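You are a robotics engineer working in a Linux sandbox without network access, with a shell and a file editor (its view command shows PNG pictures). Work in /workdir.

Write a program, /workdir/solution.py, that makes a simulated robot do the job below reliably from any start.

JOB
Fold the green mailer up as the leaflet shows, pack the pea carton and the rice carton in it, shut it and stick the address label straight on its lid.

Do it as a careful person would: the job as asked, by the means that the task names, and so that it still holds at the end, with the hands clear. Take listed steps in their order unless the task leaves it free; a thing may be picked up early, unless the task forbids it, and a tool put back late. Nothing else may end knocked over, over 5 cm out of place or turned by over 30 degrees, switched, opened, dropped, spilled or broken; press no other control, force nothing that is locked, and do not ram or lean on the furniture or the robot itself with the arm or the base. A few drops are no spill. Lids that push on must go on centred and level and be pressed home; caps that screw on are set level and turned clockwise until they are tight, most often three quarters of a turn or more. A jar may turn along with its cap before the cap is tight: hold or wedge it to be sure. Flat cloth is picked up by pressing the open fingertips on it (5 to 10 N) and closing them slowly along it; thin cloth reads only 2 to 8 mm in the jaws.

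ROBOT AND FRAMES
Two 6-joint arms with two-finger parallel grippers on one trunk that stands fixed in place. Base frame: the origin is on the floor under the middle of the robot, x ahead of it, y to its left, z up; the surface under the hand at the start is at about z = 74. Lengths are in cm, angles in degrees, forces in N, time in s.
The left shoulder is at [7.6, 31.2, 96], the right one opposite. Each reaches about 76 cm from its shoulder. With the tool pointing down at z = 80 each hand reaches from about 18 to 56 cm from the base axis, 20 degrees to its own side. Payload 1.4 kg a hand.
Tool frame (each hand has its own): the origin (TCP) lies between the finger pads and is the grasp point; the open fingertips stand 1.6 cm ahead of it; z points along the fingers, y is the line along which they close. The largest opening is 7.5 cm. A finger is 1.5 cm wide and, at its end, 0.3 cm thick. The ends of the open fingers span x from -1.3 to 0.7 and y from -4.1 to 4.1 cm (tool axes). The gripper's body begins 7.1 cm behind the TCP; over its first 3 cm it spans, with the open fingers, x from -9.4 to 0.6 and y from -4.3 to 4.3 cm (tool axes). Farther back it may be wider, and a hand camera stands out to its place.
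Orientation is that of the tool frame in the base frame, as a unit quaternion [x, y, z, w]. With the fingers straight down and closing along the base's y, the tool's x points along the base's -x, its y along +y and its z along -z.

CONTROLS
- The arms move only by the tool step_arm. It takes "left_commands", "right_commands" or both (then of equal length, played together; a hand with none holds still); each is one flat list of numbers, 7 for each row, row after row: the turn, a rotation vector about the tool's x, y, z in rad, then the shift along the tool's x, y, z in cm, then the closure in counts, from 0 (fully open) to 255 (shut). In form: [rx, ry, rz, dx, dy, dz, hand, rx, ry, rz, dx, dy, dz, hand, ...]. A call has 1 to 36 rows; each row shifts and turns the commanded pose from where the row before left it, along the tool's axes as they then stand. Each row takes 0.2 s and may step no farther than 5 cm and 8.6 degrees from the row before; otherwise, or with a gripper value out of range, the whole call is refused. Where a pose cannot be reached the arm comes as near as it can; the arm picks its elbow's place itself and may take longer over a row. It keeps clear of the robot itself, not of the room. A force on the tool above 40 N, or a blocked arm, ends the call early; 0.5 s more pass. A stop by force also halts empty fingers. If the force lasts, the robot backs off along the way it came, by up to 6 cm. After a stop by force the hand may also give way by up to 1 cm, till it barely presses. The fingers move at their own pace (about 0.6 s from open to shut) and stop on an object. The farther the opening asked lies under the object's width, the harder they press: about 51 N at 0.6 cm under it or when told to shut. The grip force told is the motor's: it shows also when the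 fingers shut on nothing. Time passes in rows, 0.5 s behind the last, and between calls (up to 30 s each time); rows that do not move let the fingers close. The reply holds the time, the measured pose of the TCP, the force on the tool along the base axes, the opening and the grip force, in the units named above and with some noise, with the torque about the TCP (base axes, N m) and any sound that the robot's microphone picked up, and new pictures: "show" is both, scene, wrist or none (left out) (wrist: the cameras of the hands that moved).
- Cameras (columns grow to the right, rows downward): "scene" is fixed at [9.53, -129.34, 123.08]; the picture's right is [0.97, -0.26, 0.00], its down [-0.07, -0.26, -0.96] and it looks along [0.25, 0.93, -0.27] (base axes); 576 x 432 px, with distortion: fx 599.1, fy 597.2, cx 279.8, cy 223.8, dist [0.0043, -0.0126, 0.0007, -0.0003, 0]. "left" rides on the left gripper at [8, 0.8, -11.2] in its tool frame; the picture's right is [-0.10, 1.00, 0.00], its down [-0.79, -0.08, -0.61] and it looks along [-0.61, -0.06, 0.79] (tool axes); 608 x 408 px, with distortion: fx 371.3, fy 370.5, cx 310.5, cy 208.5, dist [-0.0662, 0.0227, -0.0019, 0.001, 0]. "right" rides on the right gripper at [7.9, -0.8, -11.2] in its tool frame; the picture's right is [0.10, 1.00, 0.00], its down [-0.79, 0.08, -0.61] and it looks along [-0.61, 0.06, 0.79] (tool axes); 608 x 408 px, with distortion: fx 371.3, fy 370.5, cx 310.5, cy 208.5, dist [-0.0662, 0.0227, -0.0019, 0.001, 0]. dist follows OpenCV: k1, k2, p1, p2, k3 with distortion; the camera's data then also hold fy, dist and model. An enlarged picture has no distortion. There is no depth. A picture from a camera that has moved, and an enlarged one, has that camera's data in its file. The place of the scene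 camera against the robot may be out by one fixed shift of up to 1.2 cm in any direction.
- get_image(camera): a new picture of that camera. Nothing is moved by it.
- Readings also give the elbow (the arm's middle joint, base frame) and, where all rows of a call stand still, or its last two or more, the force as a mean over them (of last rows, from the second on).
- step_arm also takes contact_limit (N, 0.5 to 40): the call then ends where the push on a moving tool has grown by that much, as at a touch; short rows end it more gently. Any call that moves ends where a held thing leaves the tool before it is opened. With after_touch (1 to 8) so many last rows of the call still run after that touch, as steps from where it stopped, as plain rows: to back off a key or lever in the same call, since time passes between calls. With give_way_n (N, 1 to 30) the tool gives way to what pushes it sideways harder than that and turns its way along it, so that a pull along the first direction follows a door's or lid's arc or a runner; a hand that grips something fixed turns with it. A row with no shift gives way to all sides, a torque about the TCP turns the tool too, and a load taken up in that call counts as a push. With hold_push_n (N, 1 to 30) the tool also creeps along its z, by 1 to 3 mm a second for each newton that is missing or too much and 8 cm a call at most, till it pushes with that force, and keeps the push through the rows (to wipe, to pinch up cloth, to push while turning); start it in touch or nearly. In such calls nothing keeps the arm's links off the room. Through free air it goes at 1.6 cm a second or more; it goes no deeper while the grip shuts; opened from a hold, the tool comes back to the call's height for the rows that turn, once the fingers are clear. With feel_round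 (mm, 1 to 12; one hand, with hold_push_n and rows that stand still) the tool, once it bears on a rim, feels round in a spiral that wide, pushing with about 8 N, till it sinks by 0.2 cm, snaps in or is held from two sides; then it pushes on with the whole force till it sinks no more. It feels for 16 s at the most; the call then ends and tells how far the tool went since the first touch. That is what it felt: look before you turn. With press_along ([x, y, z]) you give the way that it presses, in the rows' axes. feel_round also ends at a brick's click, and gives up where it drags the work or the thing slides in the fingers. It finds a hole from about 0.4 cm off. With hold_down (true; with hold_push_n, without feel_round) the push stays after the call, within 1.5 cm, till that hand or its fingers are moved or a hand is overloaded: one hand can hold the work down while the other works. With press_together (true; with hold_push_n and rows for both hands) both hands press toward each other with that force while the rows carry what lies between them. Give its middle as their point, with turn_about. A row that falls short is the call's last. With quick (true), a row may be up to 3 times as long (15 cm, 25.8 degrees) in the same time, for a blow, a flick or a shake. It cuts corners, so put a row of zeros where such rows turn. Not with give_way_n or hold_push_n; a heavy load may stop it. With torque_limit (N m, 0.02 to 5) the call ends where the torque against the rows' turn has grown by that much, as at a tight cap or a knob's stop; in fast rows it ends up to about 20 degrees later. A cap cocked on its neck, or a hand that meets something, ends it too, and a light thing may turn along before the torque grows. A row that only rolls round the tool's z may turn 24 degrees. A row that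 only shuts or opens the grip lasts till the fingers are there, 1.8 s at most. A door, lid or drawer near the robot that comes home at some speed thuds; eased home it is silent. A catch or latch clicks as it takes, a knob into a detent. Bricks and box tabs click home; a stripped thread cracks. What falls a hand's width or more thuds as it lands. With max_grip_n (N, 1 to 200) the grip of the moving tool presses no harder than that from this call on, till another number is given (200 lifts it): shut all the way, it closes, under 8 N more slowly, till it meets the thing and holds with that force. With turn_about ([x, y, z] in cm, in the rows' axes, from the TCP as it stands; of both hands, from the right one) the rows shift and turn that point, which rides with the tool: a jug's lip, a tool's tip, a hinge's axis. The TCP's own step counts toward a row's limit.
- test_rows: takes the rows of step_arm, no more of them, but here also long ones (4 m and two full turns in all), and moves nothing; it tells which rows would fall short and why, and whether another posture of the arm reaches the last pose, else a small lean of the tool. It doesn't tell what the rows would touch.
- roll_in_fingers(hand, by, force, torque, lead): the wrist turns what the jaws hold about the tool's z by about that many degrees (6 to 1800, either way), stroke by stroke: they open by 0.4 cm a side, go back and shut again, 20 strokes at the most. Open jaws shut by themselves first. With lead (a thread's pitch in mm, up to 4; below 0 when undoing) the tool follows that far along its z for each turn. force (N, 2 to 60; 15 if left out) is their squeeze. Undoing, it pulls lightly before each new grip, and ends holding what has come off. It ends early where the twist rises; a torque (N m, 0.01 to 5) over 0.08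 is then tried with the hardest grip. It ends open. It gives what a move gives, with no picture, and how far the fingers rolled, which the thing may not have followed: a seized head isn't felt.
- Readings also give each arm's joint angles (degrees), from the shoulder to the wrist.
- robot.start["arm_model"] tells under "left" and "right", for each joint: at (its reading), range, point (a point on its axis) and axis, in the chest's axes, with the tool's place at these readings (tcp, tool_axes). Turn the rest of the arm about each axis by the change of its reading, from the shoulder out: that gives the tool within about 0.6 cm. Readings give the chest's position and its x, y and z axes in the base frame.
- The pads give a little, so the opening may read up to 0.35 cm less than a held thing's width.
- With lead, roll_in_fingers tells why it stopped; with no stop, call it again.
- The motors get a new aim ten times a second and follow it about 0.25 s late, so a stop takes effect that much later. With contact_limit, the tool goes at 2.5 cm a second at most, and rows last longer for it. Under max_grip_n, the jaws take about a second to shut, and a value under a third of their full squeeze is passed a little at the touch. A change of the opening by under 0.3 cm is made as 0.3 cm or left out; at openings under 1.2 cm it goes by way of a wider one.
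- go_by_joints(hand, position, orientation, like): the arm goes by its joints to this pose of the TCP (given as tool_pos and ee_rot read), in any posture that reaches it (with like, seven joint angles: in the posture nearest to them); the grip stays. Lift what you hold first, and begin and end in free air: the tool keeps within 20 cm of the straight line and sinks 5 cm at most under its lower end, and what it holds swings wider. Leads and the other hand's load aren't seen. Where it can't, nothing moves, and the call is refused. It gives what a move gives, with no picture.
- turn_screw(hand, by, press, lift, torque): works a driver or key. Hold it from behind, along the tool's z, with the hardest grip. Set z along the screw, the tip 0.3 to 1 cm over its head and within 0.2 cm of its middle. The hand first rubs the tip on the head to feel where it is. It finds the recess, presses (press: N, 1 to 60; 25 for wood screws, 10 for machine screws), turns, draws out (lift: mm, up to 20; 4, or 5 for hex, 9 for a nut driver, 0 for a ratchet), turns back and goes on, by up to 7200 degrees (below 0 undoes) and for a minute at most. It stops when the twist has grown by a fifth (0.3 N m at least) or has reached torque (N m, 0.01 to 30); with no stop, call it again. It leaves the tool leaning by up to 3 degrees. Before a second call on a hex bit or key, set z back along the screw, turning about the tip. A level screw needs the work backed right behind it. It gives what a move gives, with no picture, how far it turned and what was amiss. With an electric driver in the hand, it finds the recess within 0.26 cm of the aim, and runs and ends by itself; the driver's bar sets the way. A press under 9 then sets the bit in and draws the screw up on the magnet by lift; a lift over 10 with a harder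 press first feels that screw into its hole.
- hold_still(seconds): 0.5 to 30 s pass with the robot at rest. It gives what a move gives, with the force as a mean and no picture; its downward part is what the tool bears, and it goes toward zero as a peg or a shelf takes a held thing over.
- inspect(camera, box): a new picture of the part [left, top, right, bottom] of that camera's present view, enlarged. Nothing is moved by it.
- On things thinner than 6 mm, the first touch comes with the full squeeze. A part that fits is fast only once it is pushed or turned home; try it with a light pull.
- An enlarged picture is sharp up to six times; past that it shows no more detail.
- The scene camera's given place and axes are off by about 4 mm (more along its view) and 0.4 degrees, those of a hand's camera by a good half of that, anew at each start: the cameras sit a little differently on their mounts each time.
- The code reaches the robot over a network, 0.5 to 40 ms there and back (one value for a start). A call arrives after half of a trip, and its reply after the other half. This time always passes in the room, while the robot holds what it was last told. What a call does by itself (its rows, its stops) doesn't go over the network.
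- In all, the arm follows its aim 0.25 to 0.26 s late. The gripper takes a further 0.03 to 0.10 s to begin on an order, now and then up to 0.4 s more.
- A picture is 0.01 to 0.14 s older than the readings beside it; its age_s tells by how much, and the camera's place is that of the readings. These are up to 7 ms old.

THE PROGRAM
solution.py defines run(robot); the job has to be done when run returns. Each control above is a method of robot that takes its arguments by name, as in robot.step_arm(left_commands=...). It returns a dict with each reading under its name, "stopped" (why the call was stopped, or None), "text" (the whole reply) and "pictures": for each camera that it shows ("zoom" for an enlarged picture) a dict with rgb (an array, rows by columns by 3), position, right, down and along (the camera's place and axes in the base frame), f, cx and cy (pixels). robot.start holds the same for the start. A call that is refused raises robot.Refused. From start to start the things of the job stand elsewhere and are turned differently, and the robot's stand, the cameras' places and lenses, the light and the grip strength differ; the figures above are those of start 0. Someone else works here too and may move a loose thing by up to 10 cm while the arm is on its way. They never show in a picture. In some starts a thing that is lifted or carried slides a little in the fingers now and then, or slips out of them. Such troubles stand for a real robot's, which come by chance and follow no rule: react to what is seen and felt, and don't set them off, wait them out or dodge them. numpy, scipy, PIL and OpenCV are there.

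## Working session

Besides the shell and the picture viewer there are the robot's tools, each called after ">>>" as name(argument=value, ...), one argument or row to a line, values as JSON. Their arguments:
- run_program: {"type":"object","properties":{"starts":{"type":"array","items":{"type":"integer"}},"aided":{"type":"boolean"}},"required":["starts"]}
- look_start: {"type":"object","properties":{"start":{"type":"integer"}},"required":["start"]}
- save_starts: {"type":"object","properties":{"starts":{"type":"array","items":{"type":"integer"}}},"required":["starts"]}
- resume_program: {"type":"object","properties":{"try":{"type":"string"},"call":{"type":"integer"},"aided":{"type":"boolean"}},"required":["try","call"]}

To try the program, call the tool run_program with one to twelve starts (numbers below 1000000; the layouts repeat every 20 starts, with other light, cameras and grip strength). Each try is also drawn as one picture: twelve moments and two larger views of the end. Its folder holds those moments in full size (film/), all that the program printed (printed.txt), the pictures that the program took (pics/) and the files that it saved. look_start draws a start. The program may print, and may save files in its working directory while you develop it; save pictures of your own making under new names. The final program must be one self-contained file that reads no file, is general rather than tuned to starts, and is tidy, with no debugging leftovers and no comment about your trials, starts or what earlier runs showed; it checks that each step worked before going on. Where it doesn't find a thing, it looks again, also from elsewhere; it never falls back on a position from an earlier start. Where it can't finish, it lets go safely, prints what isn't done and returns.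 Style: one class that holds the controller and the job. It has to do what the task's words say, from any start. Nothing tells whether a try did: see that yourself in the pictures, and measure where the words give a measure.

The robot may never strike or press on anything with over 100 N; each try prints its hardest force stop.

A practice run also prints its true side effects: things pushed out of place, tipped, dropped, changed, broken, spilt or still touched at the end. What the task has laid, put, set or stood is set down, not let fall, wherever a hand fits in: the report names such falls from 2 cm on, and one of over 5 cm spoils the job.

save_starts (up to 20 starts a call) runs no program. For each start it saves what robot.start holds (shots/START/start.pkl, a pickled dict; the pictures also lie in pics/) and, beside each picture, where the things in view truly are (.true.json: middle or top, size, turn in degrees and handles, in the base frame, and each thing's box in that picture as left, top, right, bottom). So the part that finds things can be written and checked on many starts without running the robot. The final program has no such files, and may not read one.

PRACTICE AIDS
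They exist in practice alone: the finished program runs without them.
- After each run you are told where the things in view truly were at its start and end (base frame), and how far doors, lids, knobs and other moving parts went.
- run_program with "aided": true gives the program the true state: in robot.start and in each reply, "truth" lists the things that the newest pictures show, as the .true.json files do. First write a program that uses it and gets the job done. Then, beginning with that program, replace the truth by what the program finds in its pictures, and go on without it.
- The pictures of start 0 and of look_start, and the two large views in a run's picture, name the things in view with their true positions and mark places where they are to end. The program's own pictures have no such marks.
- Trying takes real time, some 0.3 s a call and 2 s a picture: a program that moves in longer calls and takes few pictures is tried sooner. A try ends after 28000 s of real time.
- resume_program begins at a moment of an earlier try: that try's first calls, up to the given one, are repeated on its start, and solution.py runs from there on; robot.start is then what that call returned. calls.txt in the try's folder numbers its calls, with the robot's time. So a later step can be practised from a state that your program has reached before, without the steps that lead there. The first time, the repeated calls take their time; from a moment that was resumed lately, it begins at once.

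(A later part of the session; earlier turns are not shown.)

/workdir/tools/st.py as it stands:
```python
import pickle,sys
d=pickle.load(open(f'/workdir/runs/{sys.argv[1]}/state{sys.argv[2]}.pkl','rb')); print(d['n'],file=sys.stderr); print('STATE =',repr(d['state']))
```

```bash
cd /workdir; cat tools/devtail.py; cat tools/mk2.sh; cat tools/rs.sh; cat tools/lg.sh
```

```text
import pickle, time, traceback
np.set_printoptions(precision=2, suppress=True, linewidth=200)
SHORT = {'front wall': 'front', 'back wall': 'back', 'tuck flap': 'flap', 'outer wall': 'wall', 'wall top': 'top', 'inner wall': 'inner', 'lid wing': 'wing'}
def abbr(n): return {'front': 'fw', 'back': 'bw', 'lid': 'lid', 'flap': 'tf'}.get(n) or ''.join(w[0] for w in n.replace('wing', 'G').split())
class Spy:
    def __init__(s, robot): s.r = robot; s.start = robot.start; s.Refused = robot.Refused; s.n = 0; s.T = {}; s.fresh = set(); s.take(robot.start); s.pic = None
    def take(s, r):
        for t in r.get('truth') or []: s.T[t['name']] = t; s.fresh.add(t['name'])
    def __getattr__(s, name):
        def call(**k):
            r = getattr(s.r, name)(**k); s.n += 1
            if name in ('get_image', 'inspect'): s.take(r); s.pic = list(r['pictures'].values())[0]
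            else: s.fresh = set()
            return r
        return call
class Dev(MailerJob):
    SNAP = set()
    def __init__(s, robot):
        s.snaps = []; s.logf = open('log.txt', 'w'); s.nrec = 0; s.depth = 0; s.stepname = 'survey'; s.last_views = []; s.t0 = time.time(); s.rec = open('rec.pkl', 'wb')
        spy = Spy(robot); pickle.dump({k: v for k, v in robot.start.items() if k != 'truth'}, open('start.pkl', 'wb'))
        if 'left_tool_pos' not in robot.start or 'pictures' not in robot.start or 'scene' not in robot.start['pictures']:
            r = spy.hold_still(seconds=0.5); p = spy.get_image(camera='scene'); spy.start = dict(robot.start, **{k: v for k, v in r.items() if k not in ('pictures', 'arm_model')}); spy.start['pictures'] = p['pictures']
        super().__init__(spy)
    def log(s, *a): print(f'[{s.robot.n}]', *a, file=s.logf, flush=True)
    def truth(s):
        T = s.robot.T; o = {}
        if 'green mailer' not in T: return None
        m = T['green mailer']; o = dict(x=m['centre'][0], y=m['centre'][1], yaw=(m['yaw'] + 270) % 360 - 180, tilt=m.get('tilt', 0))
        for n, t in T.items():
            if 'now' in t and n.startswith('green mailer '):
                k = n[13:]
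                for a, b in SHORT.items(): k = k.replace(a, b)
                o[k] = t['now']; o[k + '?'] = n not in s.robot.fresh
        return o
    def angles(s):
        t = s.truth()
        return ' '.join(f"{abbr(k)}={t[k]:.0f}{'?' * t[k + '?']}" for k in PANELS if k in t and abs(t[k]) > 2.5) + f" | {t['x']} {t['y']} {t['yaw']:.0f}" if t else ''
    def view(s, camera, picture=None):
        v = super().view(camera, picture); p = picture or s.robot.pic; v['rgb'] = p['rgb']
        v['rec'] = dict(camera=camera, pic={k: x for k, x in p.items() if k != 'rgb'}, jpg=cv2.imencode('.jpg', p['rgb'][..., ::-1], [1, 96])[1], reading={k: x for k, x in s.reading.items() if k.startswith(('left_', 'right_'))}, force={h: s.aim[h]['force'] for h in HANDS})
        return v
    def record(s, what, views, **k):
        pickle.dump(dict(what=what, step=s.stepname, n=s.robot.n, views=[v['rec'] for v in views], T=dict(s.robot.T), truth=s.truth(), cal=s.calibration, cov=s.covariance, gain=dict(s.gain), **k), s.rec); s.rec.flush()
    def see_mailer(s, views, angles, *a, **k):
        before = dict(s.mailer); s.record('mailer', views, angles=angles, a=a, k=k, before=before); ok = super().see_mailer(views, angles, *a, **k); t = s.truth(); m = s.mailer
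        e = f"err {m['x'] - t['x']:.2f} {m['y'] - t['y']:.2f} {m['yaw'] - t['yaw']:.1f}" if t else f"at {m['x']:.1f} {m['y']:.1f} {m['yaw']:.1f}"
        s.log('LOOK', ok, e, ' '.join(f"{abbr(n)}={m.get(n, 0):.0f}" for n in [*angles, 'base']), '|| true', s.angles())
        if not k.get('learn'): s.shot(views[-1]['rgb'], s.stepname)
        return ok
    def see_thing(s, views, kind, guess, *a):
        r = super().see_thing(views, kind, guess, *a); s.record('thing', views, kind=kind, guess=guess, a=a); s.thing(kind, r); return r
    def thing(s, kind, r):
        t = s.robot.T.get({'label': 'address label'}.get(kind, kind + ' carton'))
        if r and t:
            c = vec(r['x'], r['y'], TABLE + r['z']) + (kind == 'label') * (rz(r['yaw']) @ ry(r.get('pitch', 0)) @ vec(1.55, 0, 0))
            s.log('THING', kind, 'err', c - t['centre'], round((r['yaw'] - t['yaw'] - 90 * (kind == 'label') + 90) % 180 - 90, 1), 'true', t['centre'], t['yaw'], t.get('tilt'), {k: round(r[k], 1) for k in ('pitch', 'roll', 'bend') if k in r})
        else: s.log('THING', kind, r and {k: round(float(x), 1) for k, x in r.items()}, t and t['centre'])
    def fit(s, views, kind, state, free, learn=False):
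        r = super().fit(views, kind, state, free, learn)
        if 'pitch' in free: s.record('held', views, kind=kind, guess=state, free=free); s.thing(kind, r[0]); s.log('  doubt', {k: round(x, 2) for k, x in r[1].items()}, r[2]); s.shot(views[0 if kind == 'label' else 1]['rgb'], 'held')
        return r
    def find_table_edge(s, views): x = super().find_table_edge(views); s.record('edge', views); s.log('EDGE', x); return x
    def move(s, work=(), other=(), **k):
        try: super().move(work, other, **k)
        finally:
            hs = [h for h in HANDS if k.get(h) or (work and h == s.work) or (other and h == s.other)]; fr = traceback.extract_stack(limit=3); tag = fr[-2].name if fr[-2].name not in ('both', 'press') else fr[-3].name + '.' + fr[-2].name
            def one(h):
                want = s.local(h, s.aim[h]['place'] + s.aim[h]['axes'] @ s.aim[h]['offset']); F = s.local(h, s.origin + s.reading[h + '_wrist_force'])
                return f"{h[0].upper()}{np.round(s.tip(h), 1)} d{np.round(s.tip(h) - want, 1)} F{np.round(F).astype(int)} w{s.width(h):.2f}g{s.reading[h + '_grasp_force']:.0f} a{np.degrees(np.linalg.norm(rotvec(s.pose(h)[1] @ s.aim[h]['axes'].T))):.0f}"
            extra = [l[:110] for l in s.reading['text'].split('\n') if any(w in l for w in ('reach', 'short', 'heard', 'stopped', 'thud'))]
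            s.log(' ', tag, *[one(h) for h in hs], *extra)
            if tag in s.SNAP: s.snap(tag)
    def snap(s, tag, size=20, camera='scene'):
        if camera == 'scene': s.zoom(s.origin + s.axes @ vec(0, 0, 5), size)
        else: s.robot.get_image(camera=camera)
        s.shot(s.robot.pic['rgb'], tag); s.log('SNAP', tag, s.angles())
    def shot(s, im, tag):
        im = cv2.resize(im, (384, 280), interpolation=cv2.INTER_AREA); im = (255 * (im / 255.) ** 0.75).astype('u1'); cv2.putText(im, f'{s.robot.n} {tag}', (5, 18), 0, 0.6, (255, 255, 0), 2)
        s.snaps.append(im); k = (len(s.snaps) - 1) // 20; ims = s.snaps[20 * k:]; ims = ims + [im * 0] * (-len(ims) % 5)
        cv2.imwrite(f'sheet{k}.jpg', np.vstack([np.hstack(ims[i:i + 5]) for i in range(0, len(ims), 5)])[..., ::-1])
    def state(s): return dict(calibration=s.calibration.round(3).tolist(), spread=s.covariance.round(5).tolist(), gain={k: v.round(3).tolist() for k, v in s.gain.items()}, mailer={k: round(float(v), 2) for k, v in s.mailer.items()}, found={n: {k: round(float(v), 2) for k, v in f.items()} for n, f in s.found.items()}, edge=s.edge, work=s.work)
    def restore(s, d):
        s.calibration = vec(*d['calibration']); s.covariance = np.array(d['spread']) + 1e-4 * np.eye(len(SPREAD)); s.gain = {k: vec(*v) for k, v in d['gain'].items()}; s.mailer = d['mailer']; s.found = d['found']; s.edge = d['edge']; s.use(d['work']); s.set_frame(s.mailer)
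        for h in HANDS: s.restart(h)
        s.resync()
    def succeeds(s, step, arguments, attempt):
        s.stepname = step.__name__ + ''.join(' ' + str(a)[0] for a in arguments[:1]); k = [(b, c) for a, b, c, d in MailerJob.steps(s)].index((step, arguments))
        if attempt == 0 and k == 0: s.log('CAL', s.calibration, '\n sd', np.sqrt(np.diag(s.covariance)))
        pickle.dump(dict(n=s.robot.n, k=k, attempt=attempt, state=s.state()), open(f'state{k}_{attempt}.pkl', 'wb')); s.log('STEP', k, s.stepname, attempt, 't', s.reading['clock'], 'real', round(time.time() - s.t0))
        try: ok = step(*arguments, attempt)
        except (RuntimeError, s.robot.Refused) as e:
            s.log('RAISED', str(e)[:200]); s.snap('raised'); ok = False; s.retreat(); s.look()
        s.log('DONE' if ok else 'FAILED', s.stepname, s.angles())
        if not ok: print('FAILED', s.stepname, attempt, s.robot.n)
        return ok
    FIRST, LAST, TRIES = 0, 99, 9
    def steps(s): return [(a, b, c, min(d, s.TRIES + 2 * (b == s.place_blank))) for a, b, c, d in super().steps()[s.FIRST:s.LAST + 1]]
#!/bin/bash
# mk2.sh final | mk2.sh dev "<statements on j>" | mk2.sh exp file
cd /workdir
if [ $1 = final ]; then cat src/[a-e]_*.py src/z_run.py > solution.py
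elif [ $1 = exp ]; then (cat src/[a-e]_*.py tools/devtail.py $2) > solution.py; else
(cat src/[a-e]_*.py tools/devtail.py; echo "def run(robot):"; echo "    j = Dev(robot)"; echo "    ${2:-pass}"; echo "    j.run(); j.log('END', j.reading['clock'])") > solution.py; fi
python3 -m pyflakes solution.py 2>/dev/null || python3 -c "import ast;ast.parse(open('solution.py').read())"
#!/bin/bash
# rs.sh RUN k_attempt LAST "<statements on j>" [extra file]
cd /workdir; (python3 tools/st.py $1 $2; [ -n "$5" ] && cat $5; echo "def run(robot):"; echo "    j = Dev(robot); j.restore(STATE); j.survey = lambda: None; j.FIRST = ${2%_*}; j.LAST = $3; j.TRIES = 1"; echo "    ${4:-pass}"; echo "    j.run(); j.log('END', j.reading['clock'])") > /tmp/exp.py; tools/mk2.sh exp /tmp/exp.py
#!/bin/bash
# lg.sh run from to : log lines of calls from..to
awk -v a=$2 -v b=$3 '{n=substr($1,2)+0} n>=a && n<=b' /workdir/runs/$1/log.txt | sed 's/  */ /g; s/\[ /[/g; s/\. / /g; s/\.\]/]/g; s/ w0.00g[0-9]*//g; s/(the readings.*//' | cut -c1-${4:-210}
```

```bash
cd /workdir; cat src/d_fold.py
```

```text
    # ------------------------------------------------------------------ getting ready

    def survey(self):
        """Calibrate arms and cameras on the flat blank, and find the table's edge and the other things."""
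        views = [self.view(camera, self.robot.start['pictures'][camera]) for camera in SLOT]
        self.mailer = self.locate(views, self.mailer, 24, 180)
        self.resync()
        seen = 0
        for point, axes in (((-6, -16, 21), lean(0, 0, 0)), ((1, -17, 17), lean(28, 12, -50)),
                            ((-3, -17, 14), lean(8, 20, -10)), ((-2, -16, 15), lean(22, 0, 50)),
                            ((1, -19, 13), lean(0, 22, 95)), ((-7, -19, 21), lean(0, 0, 90))):
            self.set_frame(dict(x=np.clip(self.mailer['x'], 38, 44), y=np.clip(self.mailer['y'], -8, 8), yaw=0))
            self.both([via(point, axes, 7.5), via(point, axes, 7.5, rows=2)])
            views = [self.view(camera) for camera in SLOT]
            seen += self.see_mailer(views, {}, learn=True) or self.see_mailer(views, {}, 24, 180, learn=True)
        if seen < 3:
            raise RuntimeError('the blank is not to be seen')
        self.edge = self.find_table_edge([self.view(hand) for hand in HANDS])
        for kind in ('pea', 'rice', 'label'):
            self.find(kind)

    def work_place(self):
        """Where the blank has to lie: in reach, between the two boards, with room for a finger in front."""
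        pea, rice, label = (self.found[kind] for kind in ('pea', 'rice', 'label'))

        def half_width(yaw):
            return (BOARD[0] * abs(sind(yaw)) + BOARD[1] * abs(cosd(yaw))) / 2

        row = np.degrees(np.arctan2(pea['y'] - rice['y'], pea['x'] - rice['x']))
        left = (pea['y'] + rice['y']) / 2 - half_width(row) - 24
        right = label['y'] + 10.15 * sind(label['yaw']) + half_width(label['yaw']) + 24
        y = np.clip(0, right, left) if right < left else (right + left) / 2
        return max(38.5, self.edge + (14.7 if self.edge < 28.6 else 9)), y

    def drag(self, x, y, push=13.0):
        """Press on both ends of the blank and slide it to (x, y), square to the robot."""
        start, yaw = vec(self.mailer['x'], self.mailer['y'], TABLE), self.mailer['yaw']
        end_yaw = yaw - np.clip(1.08 * yaw, -65, 65)
        self.set_frame(dict(x=0, y=0, yaw=0))
        begin, shift, axes = {}, {}, {}
        for hand, side in zip(HANDS, (1, -1)):
            spot = vec(side * np.clip(yaw / 6, -3.5, 3.5), side * 18.3, 0.3)
            begin[hand] = start + rz(yaw) @ spot
            shift[hand] = vec(x, y, TABLE) + rz(end_yaw) @ spot - begin[hand]
            tilt = vec(3 - np.clip(3 * (29 - begin[hand][0]), 0, 18), 4)
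            for point in (begin[hand], begin[hand] + shift[hand]):
                way = (self.local(hand, point) - self.local(hand, self.chain[hand]['points'][0]))[:2]
                tilt += way / np.linalg.norm(way) * np.clip(2.2 * (np.linalg.norm(way) - 47), 0, 45) / 2
            axes[hand] = lean(*tilt, 90)

        def at(hand, point, up=0.0, rows=1, force=(0, 0, 0)):
            return via(self.local(hand, point) + (0, 0, up), axes[hand], rows=rows,
                       force=self.local(hand, self.origin + force))

        def tips():
            return {hand: vec(*self.local(hand, self.origin + self.tip(hand))[:2], TABLE + 0.3) for hand in HANDS}

        down = vec(0, 0, -push)
        self.move(**{hand: [at(hand, begin[hand], 15), at(hand, begin[hand], 2)] for hand in HANDS})
        self.move(**{hand: [at(hand, begin[hand], rows=3), at(hand, begin[hand], rows=4, force=down)]
                     for hand in HANDS})
        goal = {hand: tip + shift[hand] for hand, tip in tips().items()}
        friction = dict.fromkeys(HANDS, 0.5)
        for _ in range(45):
            now = tips()
            middle, span, wanted = sum(now.values()) / 2, now['left'] - now['right'], goal['left'] - goal['right']
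            angle = np.arctan2(np.cross(span, wanted)[2], span @ wanted)
            way = {hand: sum(goal.values()) / 2 - middle + angle * np.cross((0, 0, 1), now[hand] - middle)
                   for hand in HANDS}
            length = {hand: np.linalg.norm(way[hand]) + 1e-6 for hand in HANDS}
            far = max(length.values())
            if far < 0.9:
                break
            part = min(1, 2 / far)
            self.move(**{hand: [at(hand, now[hand] + part * way[hand], rows=3, force=down + friction[hand] * push
                                   * way[hand] / max(length[hand], far / 2))] for hand in HANDS})
            for hand, tip in tips().items():
                missing = 0.6 * part * length[hand] + 0.2 - (tip - now[hand]) @ way[hand] / length[hand]
                friction[hand] = np.clip(friction[hand] + 0.06 * missing, 0.3, 0.9)
        self.move(**{hand: [at(hand, tip, rows=3, force=down), at(hand, tip, rows=2), at(hand, tip, 4, rows=2),
                            at(hand, tip, 14)] for hand, tip in tips().items()})
        self.mailer.update(x=x, y=y, yaw=end_yaw)

    def place_blank(self, attempt):
        x, y = self.work_place()
        self.loose = {}

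        def placed(slack):
            return (abs(self.mailer['x'] - x) < slack and abs(self.mailer['y'] - y) < 1.5 * slack
                    and abs(self.mailer['yaw']) < 3 * slack)

        self.look()
        if not placed(1.1):
            self.drag(x, y)
            self.look()
        return placed(1.2 + 0.3 * attempt)

    def keep_placed(self):
        """Slide the blank back where it has strayed far. Its sides must still lie flat."""
        x, y = self.work_place()
        if (not x - 2.5 < self.mailer['x'] < max(x, 41) + 2.2 or abs(self.mailer['y'] - y) > 4
                or abs(self.mailer['yaw']) > 7):
            self.drag(x, y)
            self.look()

    # ------------------------------------------------------------------ front and back wall

    def lift_front_edge(self, arc):
        """With the back wall held down, push on the blank's front edge and lift it by friction."""
        def push(angle, force, lift):
            return force * vec(cosd(angle), 0.25, -sind(angle)) + lift * vec(sind(angle), 0, cosd(angle))

        for forward, inward, force in ((3, 0, 6), (3, -4, 7), (0, 0, 8), (4, 4, 7), (6, -2, 6), (-2, -7, 8)):
            def raised(angle, rows):
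                return via(arc(angle), lean(forward - 0.5 * angle, inward, 90), 7, 1, rows, push(angle, force, 2))

            axes = lean(forward, inward, 90)
            self.move([via(arc(0) + (-1.55, 0, 1.2), axes, 7, 1), via(arc(0) - (1.15, 0, 0), axes, 7, 1, 3, (0, 0, -3)),
                       via(arc(0), axes, 7, 1, 4, (force + 2, 0.25 * force, -3)),
                       via(arc(0), axes, 7, 1, 2, (force, 0.25 * force, -1))])
            start = self.tip()[0]
            holds = start < -10.2
            for angles, rows, limit in (((4, 9, 14), 4, 1.6), ((21, 27, 33), 3, 4.2)):
                if holds:
                    self.move([raised(angle, rows) for angle in angles])
                    holds = self.tip()[0] - start < limit
            if holds:
                self.move([via(arc(22), lean(-7, inward, 90), 7, 1, 2, push(20, 3, 0)),
                           via(arc(13), lean(0, inward, 90), 7, 1, 2), via(arc(12, 19.5), lean(10, inward, 90), 7, 1, 2)])
                return True
            self.move([via(self.tip() + (0, 0, 1), axes, 7, 1), via(arc(0) + (-1.55, 0, 4), axes, 7, 1)])
            self.glance()
        return False

    def raise_front(self, attempt):
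        """Tip the base up about the back crease, pinch the front wall and fold it as the base comes down."""
        self.loose = {'back': (0, 50), 'front': (0, 90)}
        if self.mailer.get('front', 0) > 40:
            return True
        self.keep_placed()
        self.use('right' if self.mailer['y'] > 1 else 'left')
        overhangs = self.mailer['x'] - self.edge < 11.5
        # The blank is drawn back while its lid rises, so that the flap clears whatever stands behind it.
        pull = np.clip(self.mailer['x'] - self.edge - 14.7, 0, 4.5)

        def arc(angle, radius=17.6, v=-5.7):
            return vec(6.15 - radius * cosd(angle), v, radius * sind(angle))

        def scoop(angle, depth, width=6.0, rows=2):
            point = arc(angle, v=-6.5) + depth * vec(cosd(angle + 8), 0, -sind(angle + 8)) - (0.1, 0, 0.1)
            return via(point, lean(np.interp(angle, (10, 35, 76), (25, 34, 6)), 45, 90), width, 1, rows,
                       (2 * sind(angle), 0, 2 * cosd(angle)))

        def wall(base, angle, push, width=0.0, rows=2, back=0.0):
            axes = lean(90 - angle, 45, 90)
            point = arc(base, 12.3, -6.5) + vec(-2.7 * cosd(angle), 0, 0.15 + 2.7 * sind(angle)) - back * axes[:, 2]
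            point[0] -= pull * np.interp(base, (0, 28, 47, 48), (0, 1, 1, 0))
            return via(point, axes, width, rows=rows, force=(0, 0, -push))

        holding = lean(2 + 2 * max(0, self.mailer['x'] - 41), 32, 70)
        self.move([via((-13, -10.5, 12), lean(3, 0, 90), 7, 1), via((-13, -5.7, 2.5), lean(3, 0, 90), 7, 1)],
                  [via((10.3, -12.5, 14), holding), via((10.3, -4.5, 7), holding)])
        self.press(self.other, (10.3, -4.5, 0.3), holding, 17, 5)
        if not overhangs and self.mailer.get('back', 0) < 20 and not self.lift_front_edge(arc):
            self.retreat()
            return False
        z, axes = -0.9 if overhangs else 0.9, lean(25, 45, 90)
        self.move([via((-12.7, -7.5, 7), lean(15, 30, 90), 6, 1), via((-12.7, -6.5, z), axes, 6, 1),
                   via((-10.2, -6.5, z), axes, 6, 1, 3)]
                  + [scoop(*step) for step in ((15, 1.8), (25, 2.2), (36, 2.6), (48, 2.7), (62, 2.7))])
        self.move([scoop(62, 2.7, 0, 5), scoop(62, 2.7, 0), scoop(76, 2.7, 0, 4)])
        if self.width() > 0.1:
            self.wait(8)
            self.move([wall(60, 72, 0), wall(48, 60, 0)])
            self.move(other=self.rise(self.other, 7) + [ASIDE])
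            self.move([wall(*step) for step in ((46, 60, 1), (38, 60, 3), (28, 65, 4), (17, 70, 4), (7, 75, 4),
                                                (0, 80, 5), (0, 90, 5), (0, 100, 4), (0, 112, 4), (0, 100, 3), (0, 80, 1))]
                      + [wall(0, 75, 1, 4, 4), wall(0, 75, 0, 4, back=8)])
            self.mailer.update(front=62, back=36)
        else:
            self.retreat()
        self.look()
        return self.mailer['front'] > 40

    def feel_height(self, hand, point, axes):
        """Touch the base at a point; give how much higher than the card the fingertip then reads."""
        self.press(hand, point, axes, 9)
        return self.tip(hand)[2] - point[2]

    def flatten(self, hand, sign, v, angle, top, axes, height, beside=lambda angle: {}):
        """Push the front (sign -1) or back (+1) wall over the base, from angle until it is folded by top."""
        force, before = 5.0, angle - 12
        for _ in range(20):
            point = vec(sign * (6.15 + 4.3 * cosd(angle) + 0.3 * sind(angle)), v,
                        0.15 + 4.3 * sind(angle) - 0.25 * cosd(angle) + height)
            way = min(before + (18 if sign > 0 else 4), 162)
            self.move(**{hand: [via(point, axes, rows=3, force=force * vec(-sign * sind(way), 0, cosd(way)))]},
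                      **beside(angle))
            u, _, z = self.tip(hand) * (-sign, 1, 1) + (6.15, 0, -height - 0.15)
            reached = 180 - np.degrees(np.arctan2(z, u) - np.arcsin(0.36 / max(np.hypot(z, u), 0.4)))
            if reached > top - 1 or np.hypot(z, u) < 2.5:
                break
            force = min(force + np.clip(0.3 * (before + 7 - reached), 0, 1.5), 20)
            angle, before = min(reached + 11, top), reached

    def fold_front(self, attempt):
        """Fold the front wall far past upright, so that it springs back to upright."""
        def axes(angle):
            return lean(np.interp(angle, (35, 70, 140), (16, 22, 15)), 36, 90)

        def push(angle, force, radius=4.3):
            point = vec(-6.15 - radius * cosd(angle) - 0.4 * sind(angle), -3.5,
                        0.15 + radius * sind(angle) - 0.2 * cosd(angle) + height * np.clip((angle - 90) / 40, 0, 1))
            return via(point, axes(angle), rows=2, force=force * vec(sind(angle), 0, cosd(angle)))

        ears = [hand + ' front ear' for hand in HANDS]
        self.loose = {'front': (40, 120), 'back': (0, 50), **dict.fromkeys(ears, (-60, 0))}
        self.keep_placed()
        holding = lean(4, 36, 80)
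        self.move([via((-2.2, -8, 11), axes(150))], [via((3, -12.5, 14), holding)])
        self.press(self.other, (3, -4.5, 0.3), holding, 15)
        height = self.feel_height(self.work, vec(-2.2, -3.5, 0.3), axes(150))
        self.move([via((-2.2, -3.5, 1), axes(150), rows=2), via((-3, -3.5, 8), axes(120)), push(60, 0, 9),
                   push(35, 0, 7), push(40, 0)])
        self.move([push(60, 0.5), push(75, 2), push(90, 3.5)],
                  [via((3, -4.5, 0.3), holding, force=(-back, 0, -15)) for back in (1, 2, 3)])
        self.flatten(self.work, -1, -3.5, 102, 158 + 3 * attempt, axes(150), height)
        self.wait(10)
        self.move([push(140, 4), push(120, 2), push(100, 0.5), push(80, 0), push(80, 0, 10)])
        self.move(other=self.rise(self.other))
        self.look(front=90, **dict.fromkeys(ears, -35))
        return self.mailer['front'] > 80

    def fold_back(self, attempt):
        """Pinch a lid wing, swing the lid forward with it and fold the back wall far past upright."""
        self.use('left')
        self.loose = {'back': (20, 110), 'front': (60, 110), 'left back ear': (-60, 0), 'right back ear': (-60, 0),
                      'left wing': (0, 30)}
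        self.keep_placed()
        start = min(self.mailer['back'] + 2, 88)
        radius, outward, inward = 12.5, 0.0, np.interp(self.mailer['x'], (40, 43), (70, 80))

        def wing(angle, width=0.0, ahead=0.0, down=0.0, out=0.0, over=0.0, rows=2):
            along, normal = vec(cosd(angle), 0, sind(angle)), vec(-sind(angle), 0, cosd(angle))
            bent = turn(along, -np.interp(angle, (40, 60, 85, 110, 148), (42, 25, 3, 0, -12)))
            point = vec(6.15, outward - 9.3 - out, 0.15) + radius * along + bent @ vec(0, -1.3, 0) + over * normal
            return via(point, bent @ lean(angle - 90, inward, 90), width, rows=rows, force=ahead * normal - down * along)

        holding, pressing = lean(14, 28, 80), lean(5, 28, 90)
        self.move([wing(start, 7.5, out=9, over=9), wing(start, 7.5, out=6, over=-0.8)], [via((-0.5, -8, 14), holding)])
        height = self.feel_height(self.other, vec(2.4, -5, 0.3), pressing)
        self.move(other=[via((2.4, -5, 0.3), pressing, rows=2), via((2.4, -5, 2), pressing)])
        self.press(self.other, (-0.5, -4, 0.3), holding, 12, 3)
        self.move([wing(start, 7.5, over=-0.8, rows=4), wing(start + 3, rows=5), wing(start + 3, rows=3)])
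        if self.width() > 0.1:
            self.move([wing(angle, 0, np.interp(angle, (42, 65), (0, 2.3)), 2, rows=3)
                       for angle in (50, 60, 70, 80, 88) if angle > start + 3] + [wing(88, 0, 2.3, 7)])
            radius, outward = self.tip()[2] - 0.15, self.tip()[1] + 10.6
            self.move([wing(88, 0, 2.3, 8)])
            self.move(other=self.rise(self.other, 6) + [via((-3.5, -20, 13), holding), via((-3.5, -28, 18), holding)])
            self.move([wing(angle, 0, 2.6, np.interp(angle, (90, 120, 147), (8, 7, 4)), rows=2 + (angle > 120))
                       for angle in (100, 110, 120, 128, 135, 142)])
            self.move(other=[via(point, pressing) for point in ((2.5, -14, 15), (2.5, -5, 8), (2.8, -5, 4.2))])
            self.flatten(self.other, 1, -5, 145, 156 + 3 * attempt, pressing, height,
                         lambda angle: {self.work: [wing(max(angle, 142), 0, 2, 3, rows=3)]})
            self.wait(10)
            self.move([wing(142, 0, 2.7, 4, rows=3)], [via((2.8, -5, 3.5), pressing, rows=3)]
                      + [via(point, pressing) for point in ((2.5, -5, 8), (2.5, -16, 15), (-2, -26, 18))])
            self.move([wing(angle, 0, force, 3, rows=4) for angle, force in ((135, 1.8), (120, 1.2), (105, 0.6), (92, 0))]
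                      + [wing(92, 6, rows=4), wing(92, 6, out=8)])
            self.mailer.update({'back': 90, 'left back ear': -30, 'right back ear': -30})
        else:
            self.retreat()
        self.look()
        return self.mailer['back'] > 80

    # ------------------------------------------------------------------ ears and side walls

    def hold_base(self, force, work):
        """The other hand holds the base down while the working hand starts on its way."""
        holding = lean(14, 28, 80)
        self.move(work, [via((-2.5, -17, 15), holding), via((-0.5, -8, 14), holding)])
        self.press(self.other, (-0.5, -4.2, 0.3), holding, force)

    def fold_ears(self, hand, attempt):
        """Sweep both ears of one side far in, so that they spring back to square."""
        self.use(hand)
        ears, top = [hand + ' front ear', hand + ' back ear'], 150 + 4 * attempt
        self.loose = {**dict.fromkeys(ears, (-40, 110)), 'back': (70, 100), 'front': (60, 100)}
        self.keep_placed()

        def axes(sign, angle):
            if sign > 0:
                return lean(*[np.interp(angle, (35, 70, 100, 140), values)
                              for values in ((0, 20, 36, 40), (48, 48, 36, 32), (0, -20, -52, -72))])
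            return lean(*[np.interp(angle, (0, 70, 120, 150), values)
                          for values in ((12, 24, 12, -4), (18, 30, 32, 30), (-76, -70, -76, -78))])

        def ear(sign, angle, z=1.6, force=1.2, radius=None):
            radius = radius or np.interp(angle, (0, 120), (3.2, 4.5))
            point = (sign * (6.4 - radius * sind(angle) + 0.9 * cosd(angle)),
                     -10 - radius * cosd(angle) - 0.9 * sind(angle), z)
            return via(point, axes(sign, angle), rows=2, force=force * vec(-sign * cosd(angle), sind(angle), 0))

        self.hold_base(13, [via((-3, -19, 14), lean(14, 35, 40)), via((6, -24, 12), axes(1, 0))])
        self.move([via((12.3, -20, 4), axes(1, 0)), via((12.3, -12.7, 1.6), axes(1, 0))]
                  + [ear(1, angle) for angle in np.linspace(0, top, 8)])
        self.wait(8)
        self.move([ear(1, 120, force=0), ear(1, 95, force=0), ear(1, 70, 3, 0), ear(1, 60, 8, 0, 8)]
                  + [via(point, axes(-1, 0)) for point in ((-9, -19, 9), (-12.3, -13, 7), (-12.3, -12.7, 1.6))]
                  + [ear(-1, angle) for angle in np.linspace(0, top, 8)])
        self.wait(8)
        self.move([ear(-1, 120, force=0), ear(-1, 100, 2.5, 0), ear(-1, 80, 5, 0, 4), ear(-1, 70, 10, 0, 7)])
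        self.move(self.rise(self.work), self.rise(self.other))
        self.look(**dict.fromkeys(ears, 85))
        return all(self.mailer[name] > 45 for name in ears)

    def raise_side(self):
        """Lift a side's edge by friction, pinch its inner wall and pull the outer wall up with it."""
        def along(angle):
            return vec(0, -cosd(angle), sind(angle))

        def normal(angle):
            return vec(0, sind(angle), cosd(angle))

        def at(outer, inner, radius):
            return vec(-1, -10.3, 0.15) + 5.5 * along(outer) + radius * along(outer + inner)

        def pinch(outer, inner, width=0.0, radius=2.9, rows=2, finger=0, force=0.0):
            return via(at(outer, inner, radius), rx(90 - outer - inner) @ lean(31), width, finger, rows,
                       force * normal(outer))

        creased = False
        for inward, forward, force in ((8, 15, 7), (4, 10, 7), (11, 14, 8), (1, 6, 8), (7, 19, 9), (-2, 10, 9)):
            def axes(angle):
                return rx(inward - 0.14 * angle) @ lean(np.interp(angle, (0, 70), (forward, 31)))

            def lifted(angle, rows):
                return via(at(min(angle / 4, 5), angle, 5.7) - (0, 0, 0.15), axes(angle), 5, -1, rows,
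                           3 * normal(angle) - force * along(angle))

            self.move([via((-1, -22.9, 1.5), axes(0), 5, -1), via((-1, -22.6, 0), axes(0), 5, -1, 3, (0, 0, -3)),
                       via((-1, -21.5, 0), axes(0), 5, -1, 4, (0, force + 1, -3)),
                       via((-1, -21.5, 0), axes(0), 5, -1, 2, (0, force, -1))])
            start = self.tip()[1]
            self.move([lifted(angle, 3) for angle in (8, 18, 30)])
            if not creased:
                # A first, short lift leaves the edge off the table, where the next one meets it with the whole pad.
                creased = bool(self.tip()[1] - start < 1.9)
                self.move([lifted(30, 5)] * creased + [via(self.tip() + (0, -creased, 1), axes(20), 5, -1, 2),
                                                       via((-1, -23.5, 5), axes(0), 5, -1)])
                if not creased:
                    self.glance()
                continue
            self.move([lifted(angle, 2) for angle in (45, 60, 75, 82)]
                      + [via(at(0, 70, 5.9), axes(70), 5, -1, 2, -2 * along(70)),
                         via(at(0, 45, 7.2), rx(5) @ lean(28), 5, -1, 2), via(at(0, 20, 6.5), rx(25) @ lean(25), 5, -1),
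                         via(at(0, 20, 3.4), rx(30) @ lean(28), 5, -1, 3)])
            self.move([pinch(0, 58, rows=5, finger=-1), pinch(0, 60, rows=3)])
            if self.width() > 0.1:
                self.move([pinch(*step, force=2) for step in ((12, 58), (25, 52), (45, 42), (65, 30), (86, 15))])
                self.wait(2)
                self.move([pinch(70, 15), pinch(58, 20, 4, rows=4), pinch(58, 20, 4, 8)])
                return True
            self.move([pinch(0, 60, 5, 8)])
            self.glance()
        return False

    def square_walls(self):
        """Nudge the front and the back wall in until they stand upright."""
        pushing, pinching = lean(25, 15, 90), lean(-2, 62, 90)
        self.move([via(point, pushing) for point in ((-6, -16, 13), (-9, -7, 9), (-8.7, -5, 3.2))]
                  + [via((-6.8, -5, 3.2), pushing, rows=3), via((-6.5, -5, 3.2), pushing, rows=4, force=(4.5, 0, -0.5)),
                     via((-6.5, -5, 3.2), pushing, rows=3, force=(4.5, 0, -0.5)),
                     via((-8.7, -5, 3.2), pushing, rows=3), via((-9, -8, 9), pushing),
                     via((-2, -19, 14), lean(10, 45, 90), 6), via((6.3, -16, 14), pinching, 6),
                     via((6.3, -10.4, 12.3), pinching, 6)]
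                  + [via((5.3, -10.4, 12.3), pinching, 0.9, rows=rows, force=(-1.5, 0, 0)) for rows in (5, 4)]
                  + [via((5.8, -10.4, 12.3), pinching, 5, rows=3), via((5.8, -17, 15), pinching, 5),
                     via((0, -22, 15), lean(8, 25, 40), 5)])

    def roll_side(self):
        """One finger stands the outer wall up, the other rolls the inner wall over and down into its slots."""
        def inner(v, z, inward, width, force=0.0):
            return via((-1, v, z), rx(inward) @ lean(30), width, 1, 2, (0, force, 0))

        def outer(angle, inward, width, radius, force, down=0.0, rows=2):
            normal = vec(0, sind(angle), cosd(angle))
            point = vec(-1, -10.3, 0) + radius * vec(0, -cosd(angle), sind(angle)) - 0.3 * normal
            return via(point, rx(inward) @ lean(30), width, -1, rows, force * normal - (0, 0, down))

        def astride(z, width=0.0, down=0.0, rows=3):
            return via((-1, -10, z), lean(30), width, rows=rows, force=(0, 0, -down))

        self.move([inner(-19.5, 12, 25, 2), inner(-19.3, 7.2, 35, 2), inner(-14.5, 7.2, 48, 4, 1),
                   inner(-11.5, 7.2, 52, 6, 2), outer(42, 52, 6, 3.7, 3), outer(62, 52, 5.8, 3.5, 4),
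                   outer(76, 50, 5.5, 3.2, 5), outer(88, 46, 5.3, 2.8, 5, 2)]
                  + [outer(88, *step, 4, 6, 3) for step in ((34, 5.2, 2.4), (20, 4.8, 2.3), (8, 4.2, 2.3), (0, 3.2, 2))])
        if self.tip()[2] > 3.7:
            self.move([via((-1, -10.45, 9), lean(30), 4, -1, 4)])
            return False
        self.heard = ''
        self.move([via((-1, -10.45, 1.8), lean(30), 2.9, -1, 4, (0, 1, -3)),
                   via((-1, -10.45, 1.8), lean(30), 2.9, -1, 2, (0, 1, -2)), astride(1.8, rows=4), astride(1.8)])
        # Squeezed lightly, the pads slide down the outer wall and drag the inner one's tabs into their slots.
        shut = self.width()
        for squeeze in (0.1, 0.2, 0.03, 0.14):
            if 'click' in self.heard:
                break
            self.move([astride(1.8, 1.7, rows=1), astride(1.8, 1.7), astride(1.8, shut - squeeze, rows=1),
                       astride(1.8, shut - squeeze)])
            self.move([astride(0.5, shut - squeeze, 20), astride(0.5, shut - squeeze, 20),
                       astride(1.2, shut - squeeze)])
        self.move([astride(1.2, 2.5, rows=1), astride(1.5, 2.5), astride(9, 2.5)])
        return 'click' in self.heard

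    def fold_side(self, hand, attempt):
        self.use(hand)
        wall, top, inner = (hand + name for name in (' wall', ' top', ' inner'))
        self.loose = {wall: (0, 90), top: (0, 90), inner: (0, 100)}

        def locked():
            return self.mailer.get(wall, 0) > 78 and self.mailer[top] + self.mailer[inner] > 150

        if locked():
            return True
        if self.mailer.get(wall, 0) < 25 and self.mailer.get(self.other + ' wall', 0) < 25:
            self.keep_placed()
        self.hold_base(16, [via((-1, -23, 15), rx(2) @ lean(8), 5, -1)])
        latched = False
        if self.mailer.get(wall, 0) > 25 or self.raise_side():
            if self.mailer.get(self.other + ' inner', 0) < 80:
                self.square_walls()
            latched = self.roll_side()
            self.mailer.update({wall: 90, top: 83, inner: 96} if latched else {wall: 45, top: 50, inner: 30})
        self.move(self.rise(self.work), self.rise(self.other))
        if latched:
            self.mailer.update({'front': 90, 'back': 90, hand + ' front ear': 90, hand + ' back ear': 90})
        self.look()
        return locked() or latched and self.mailer[wall] > 78
```

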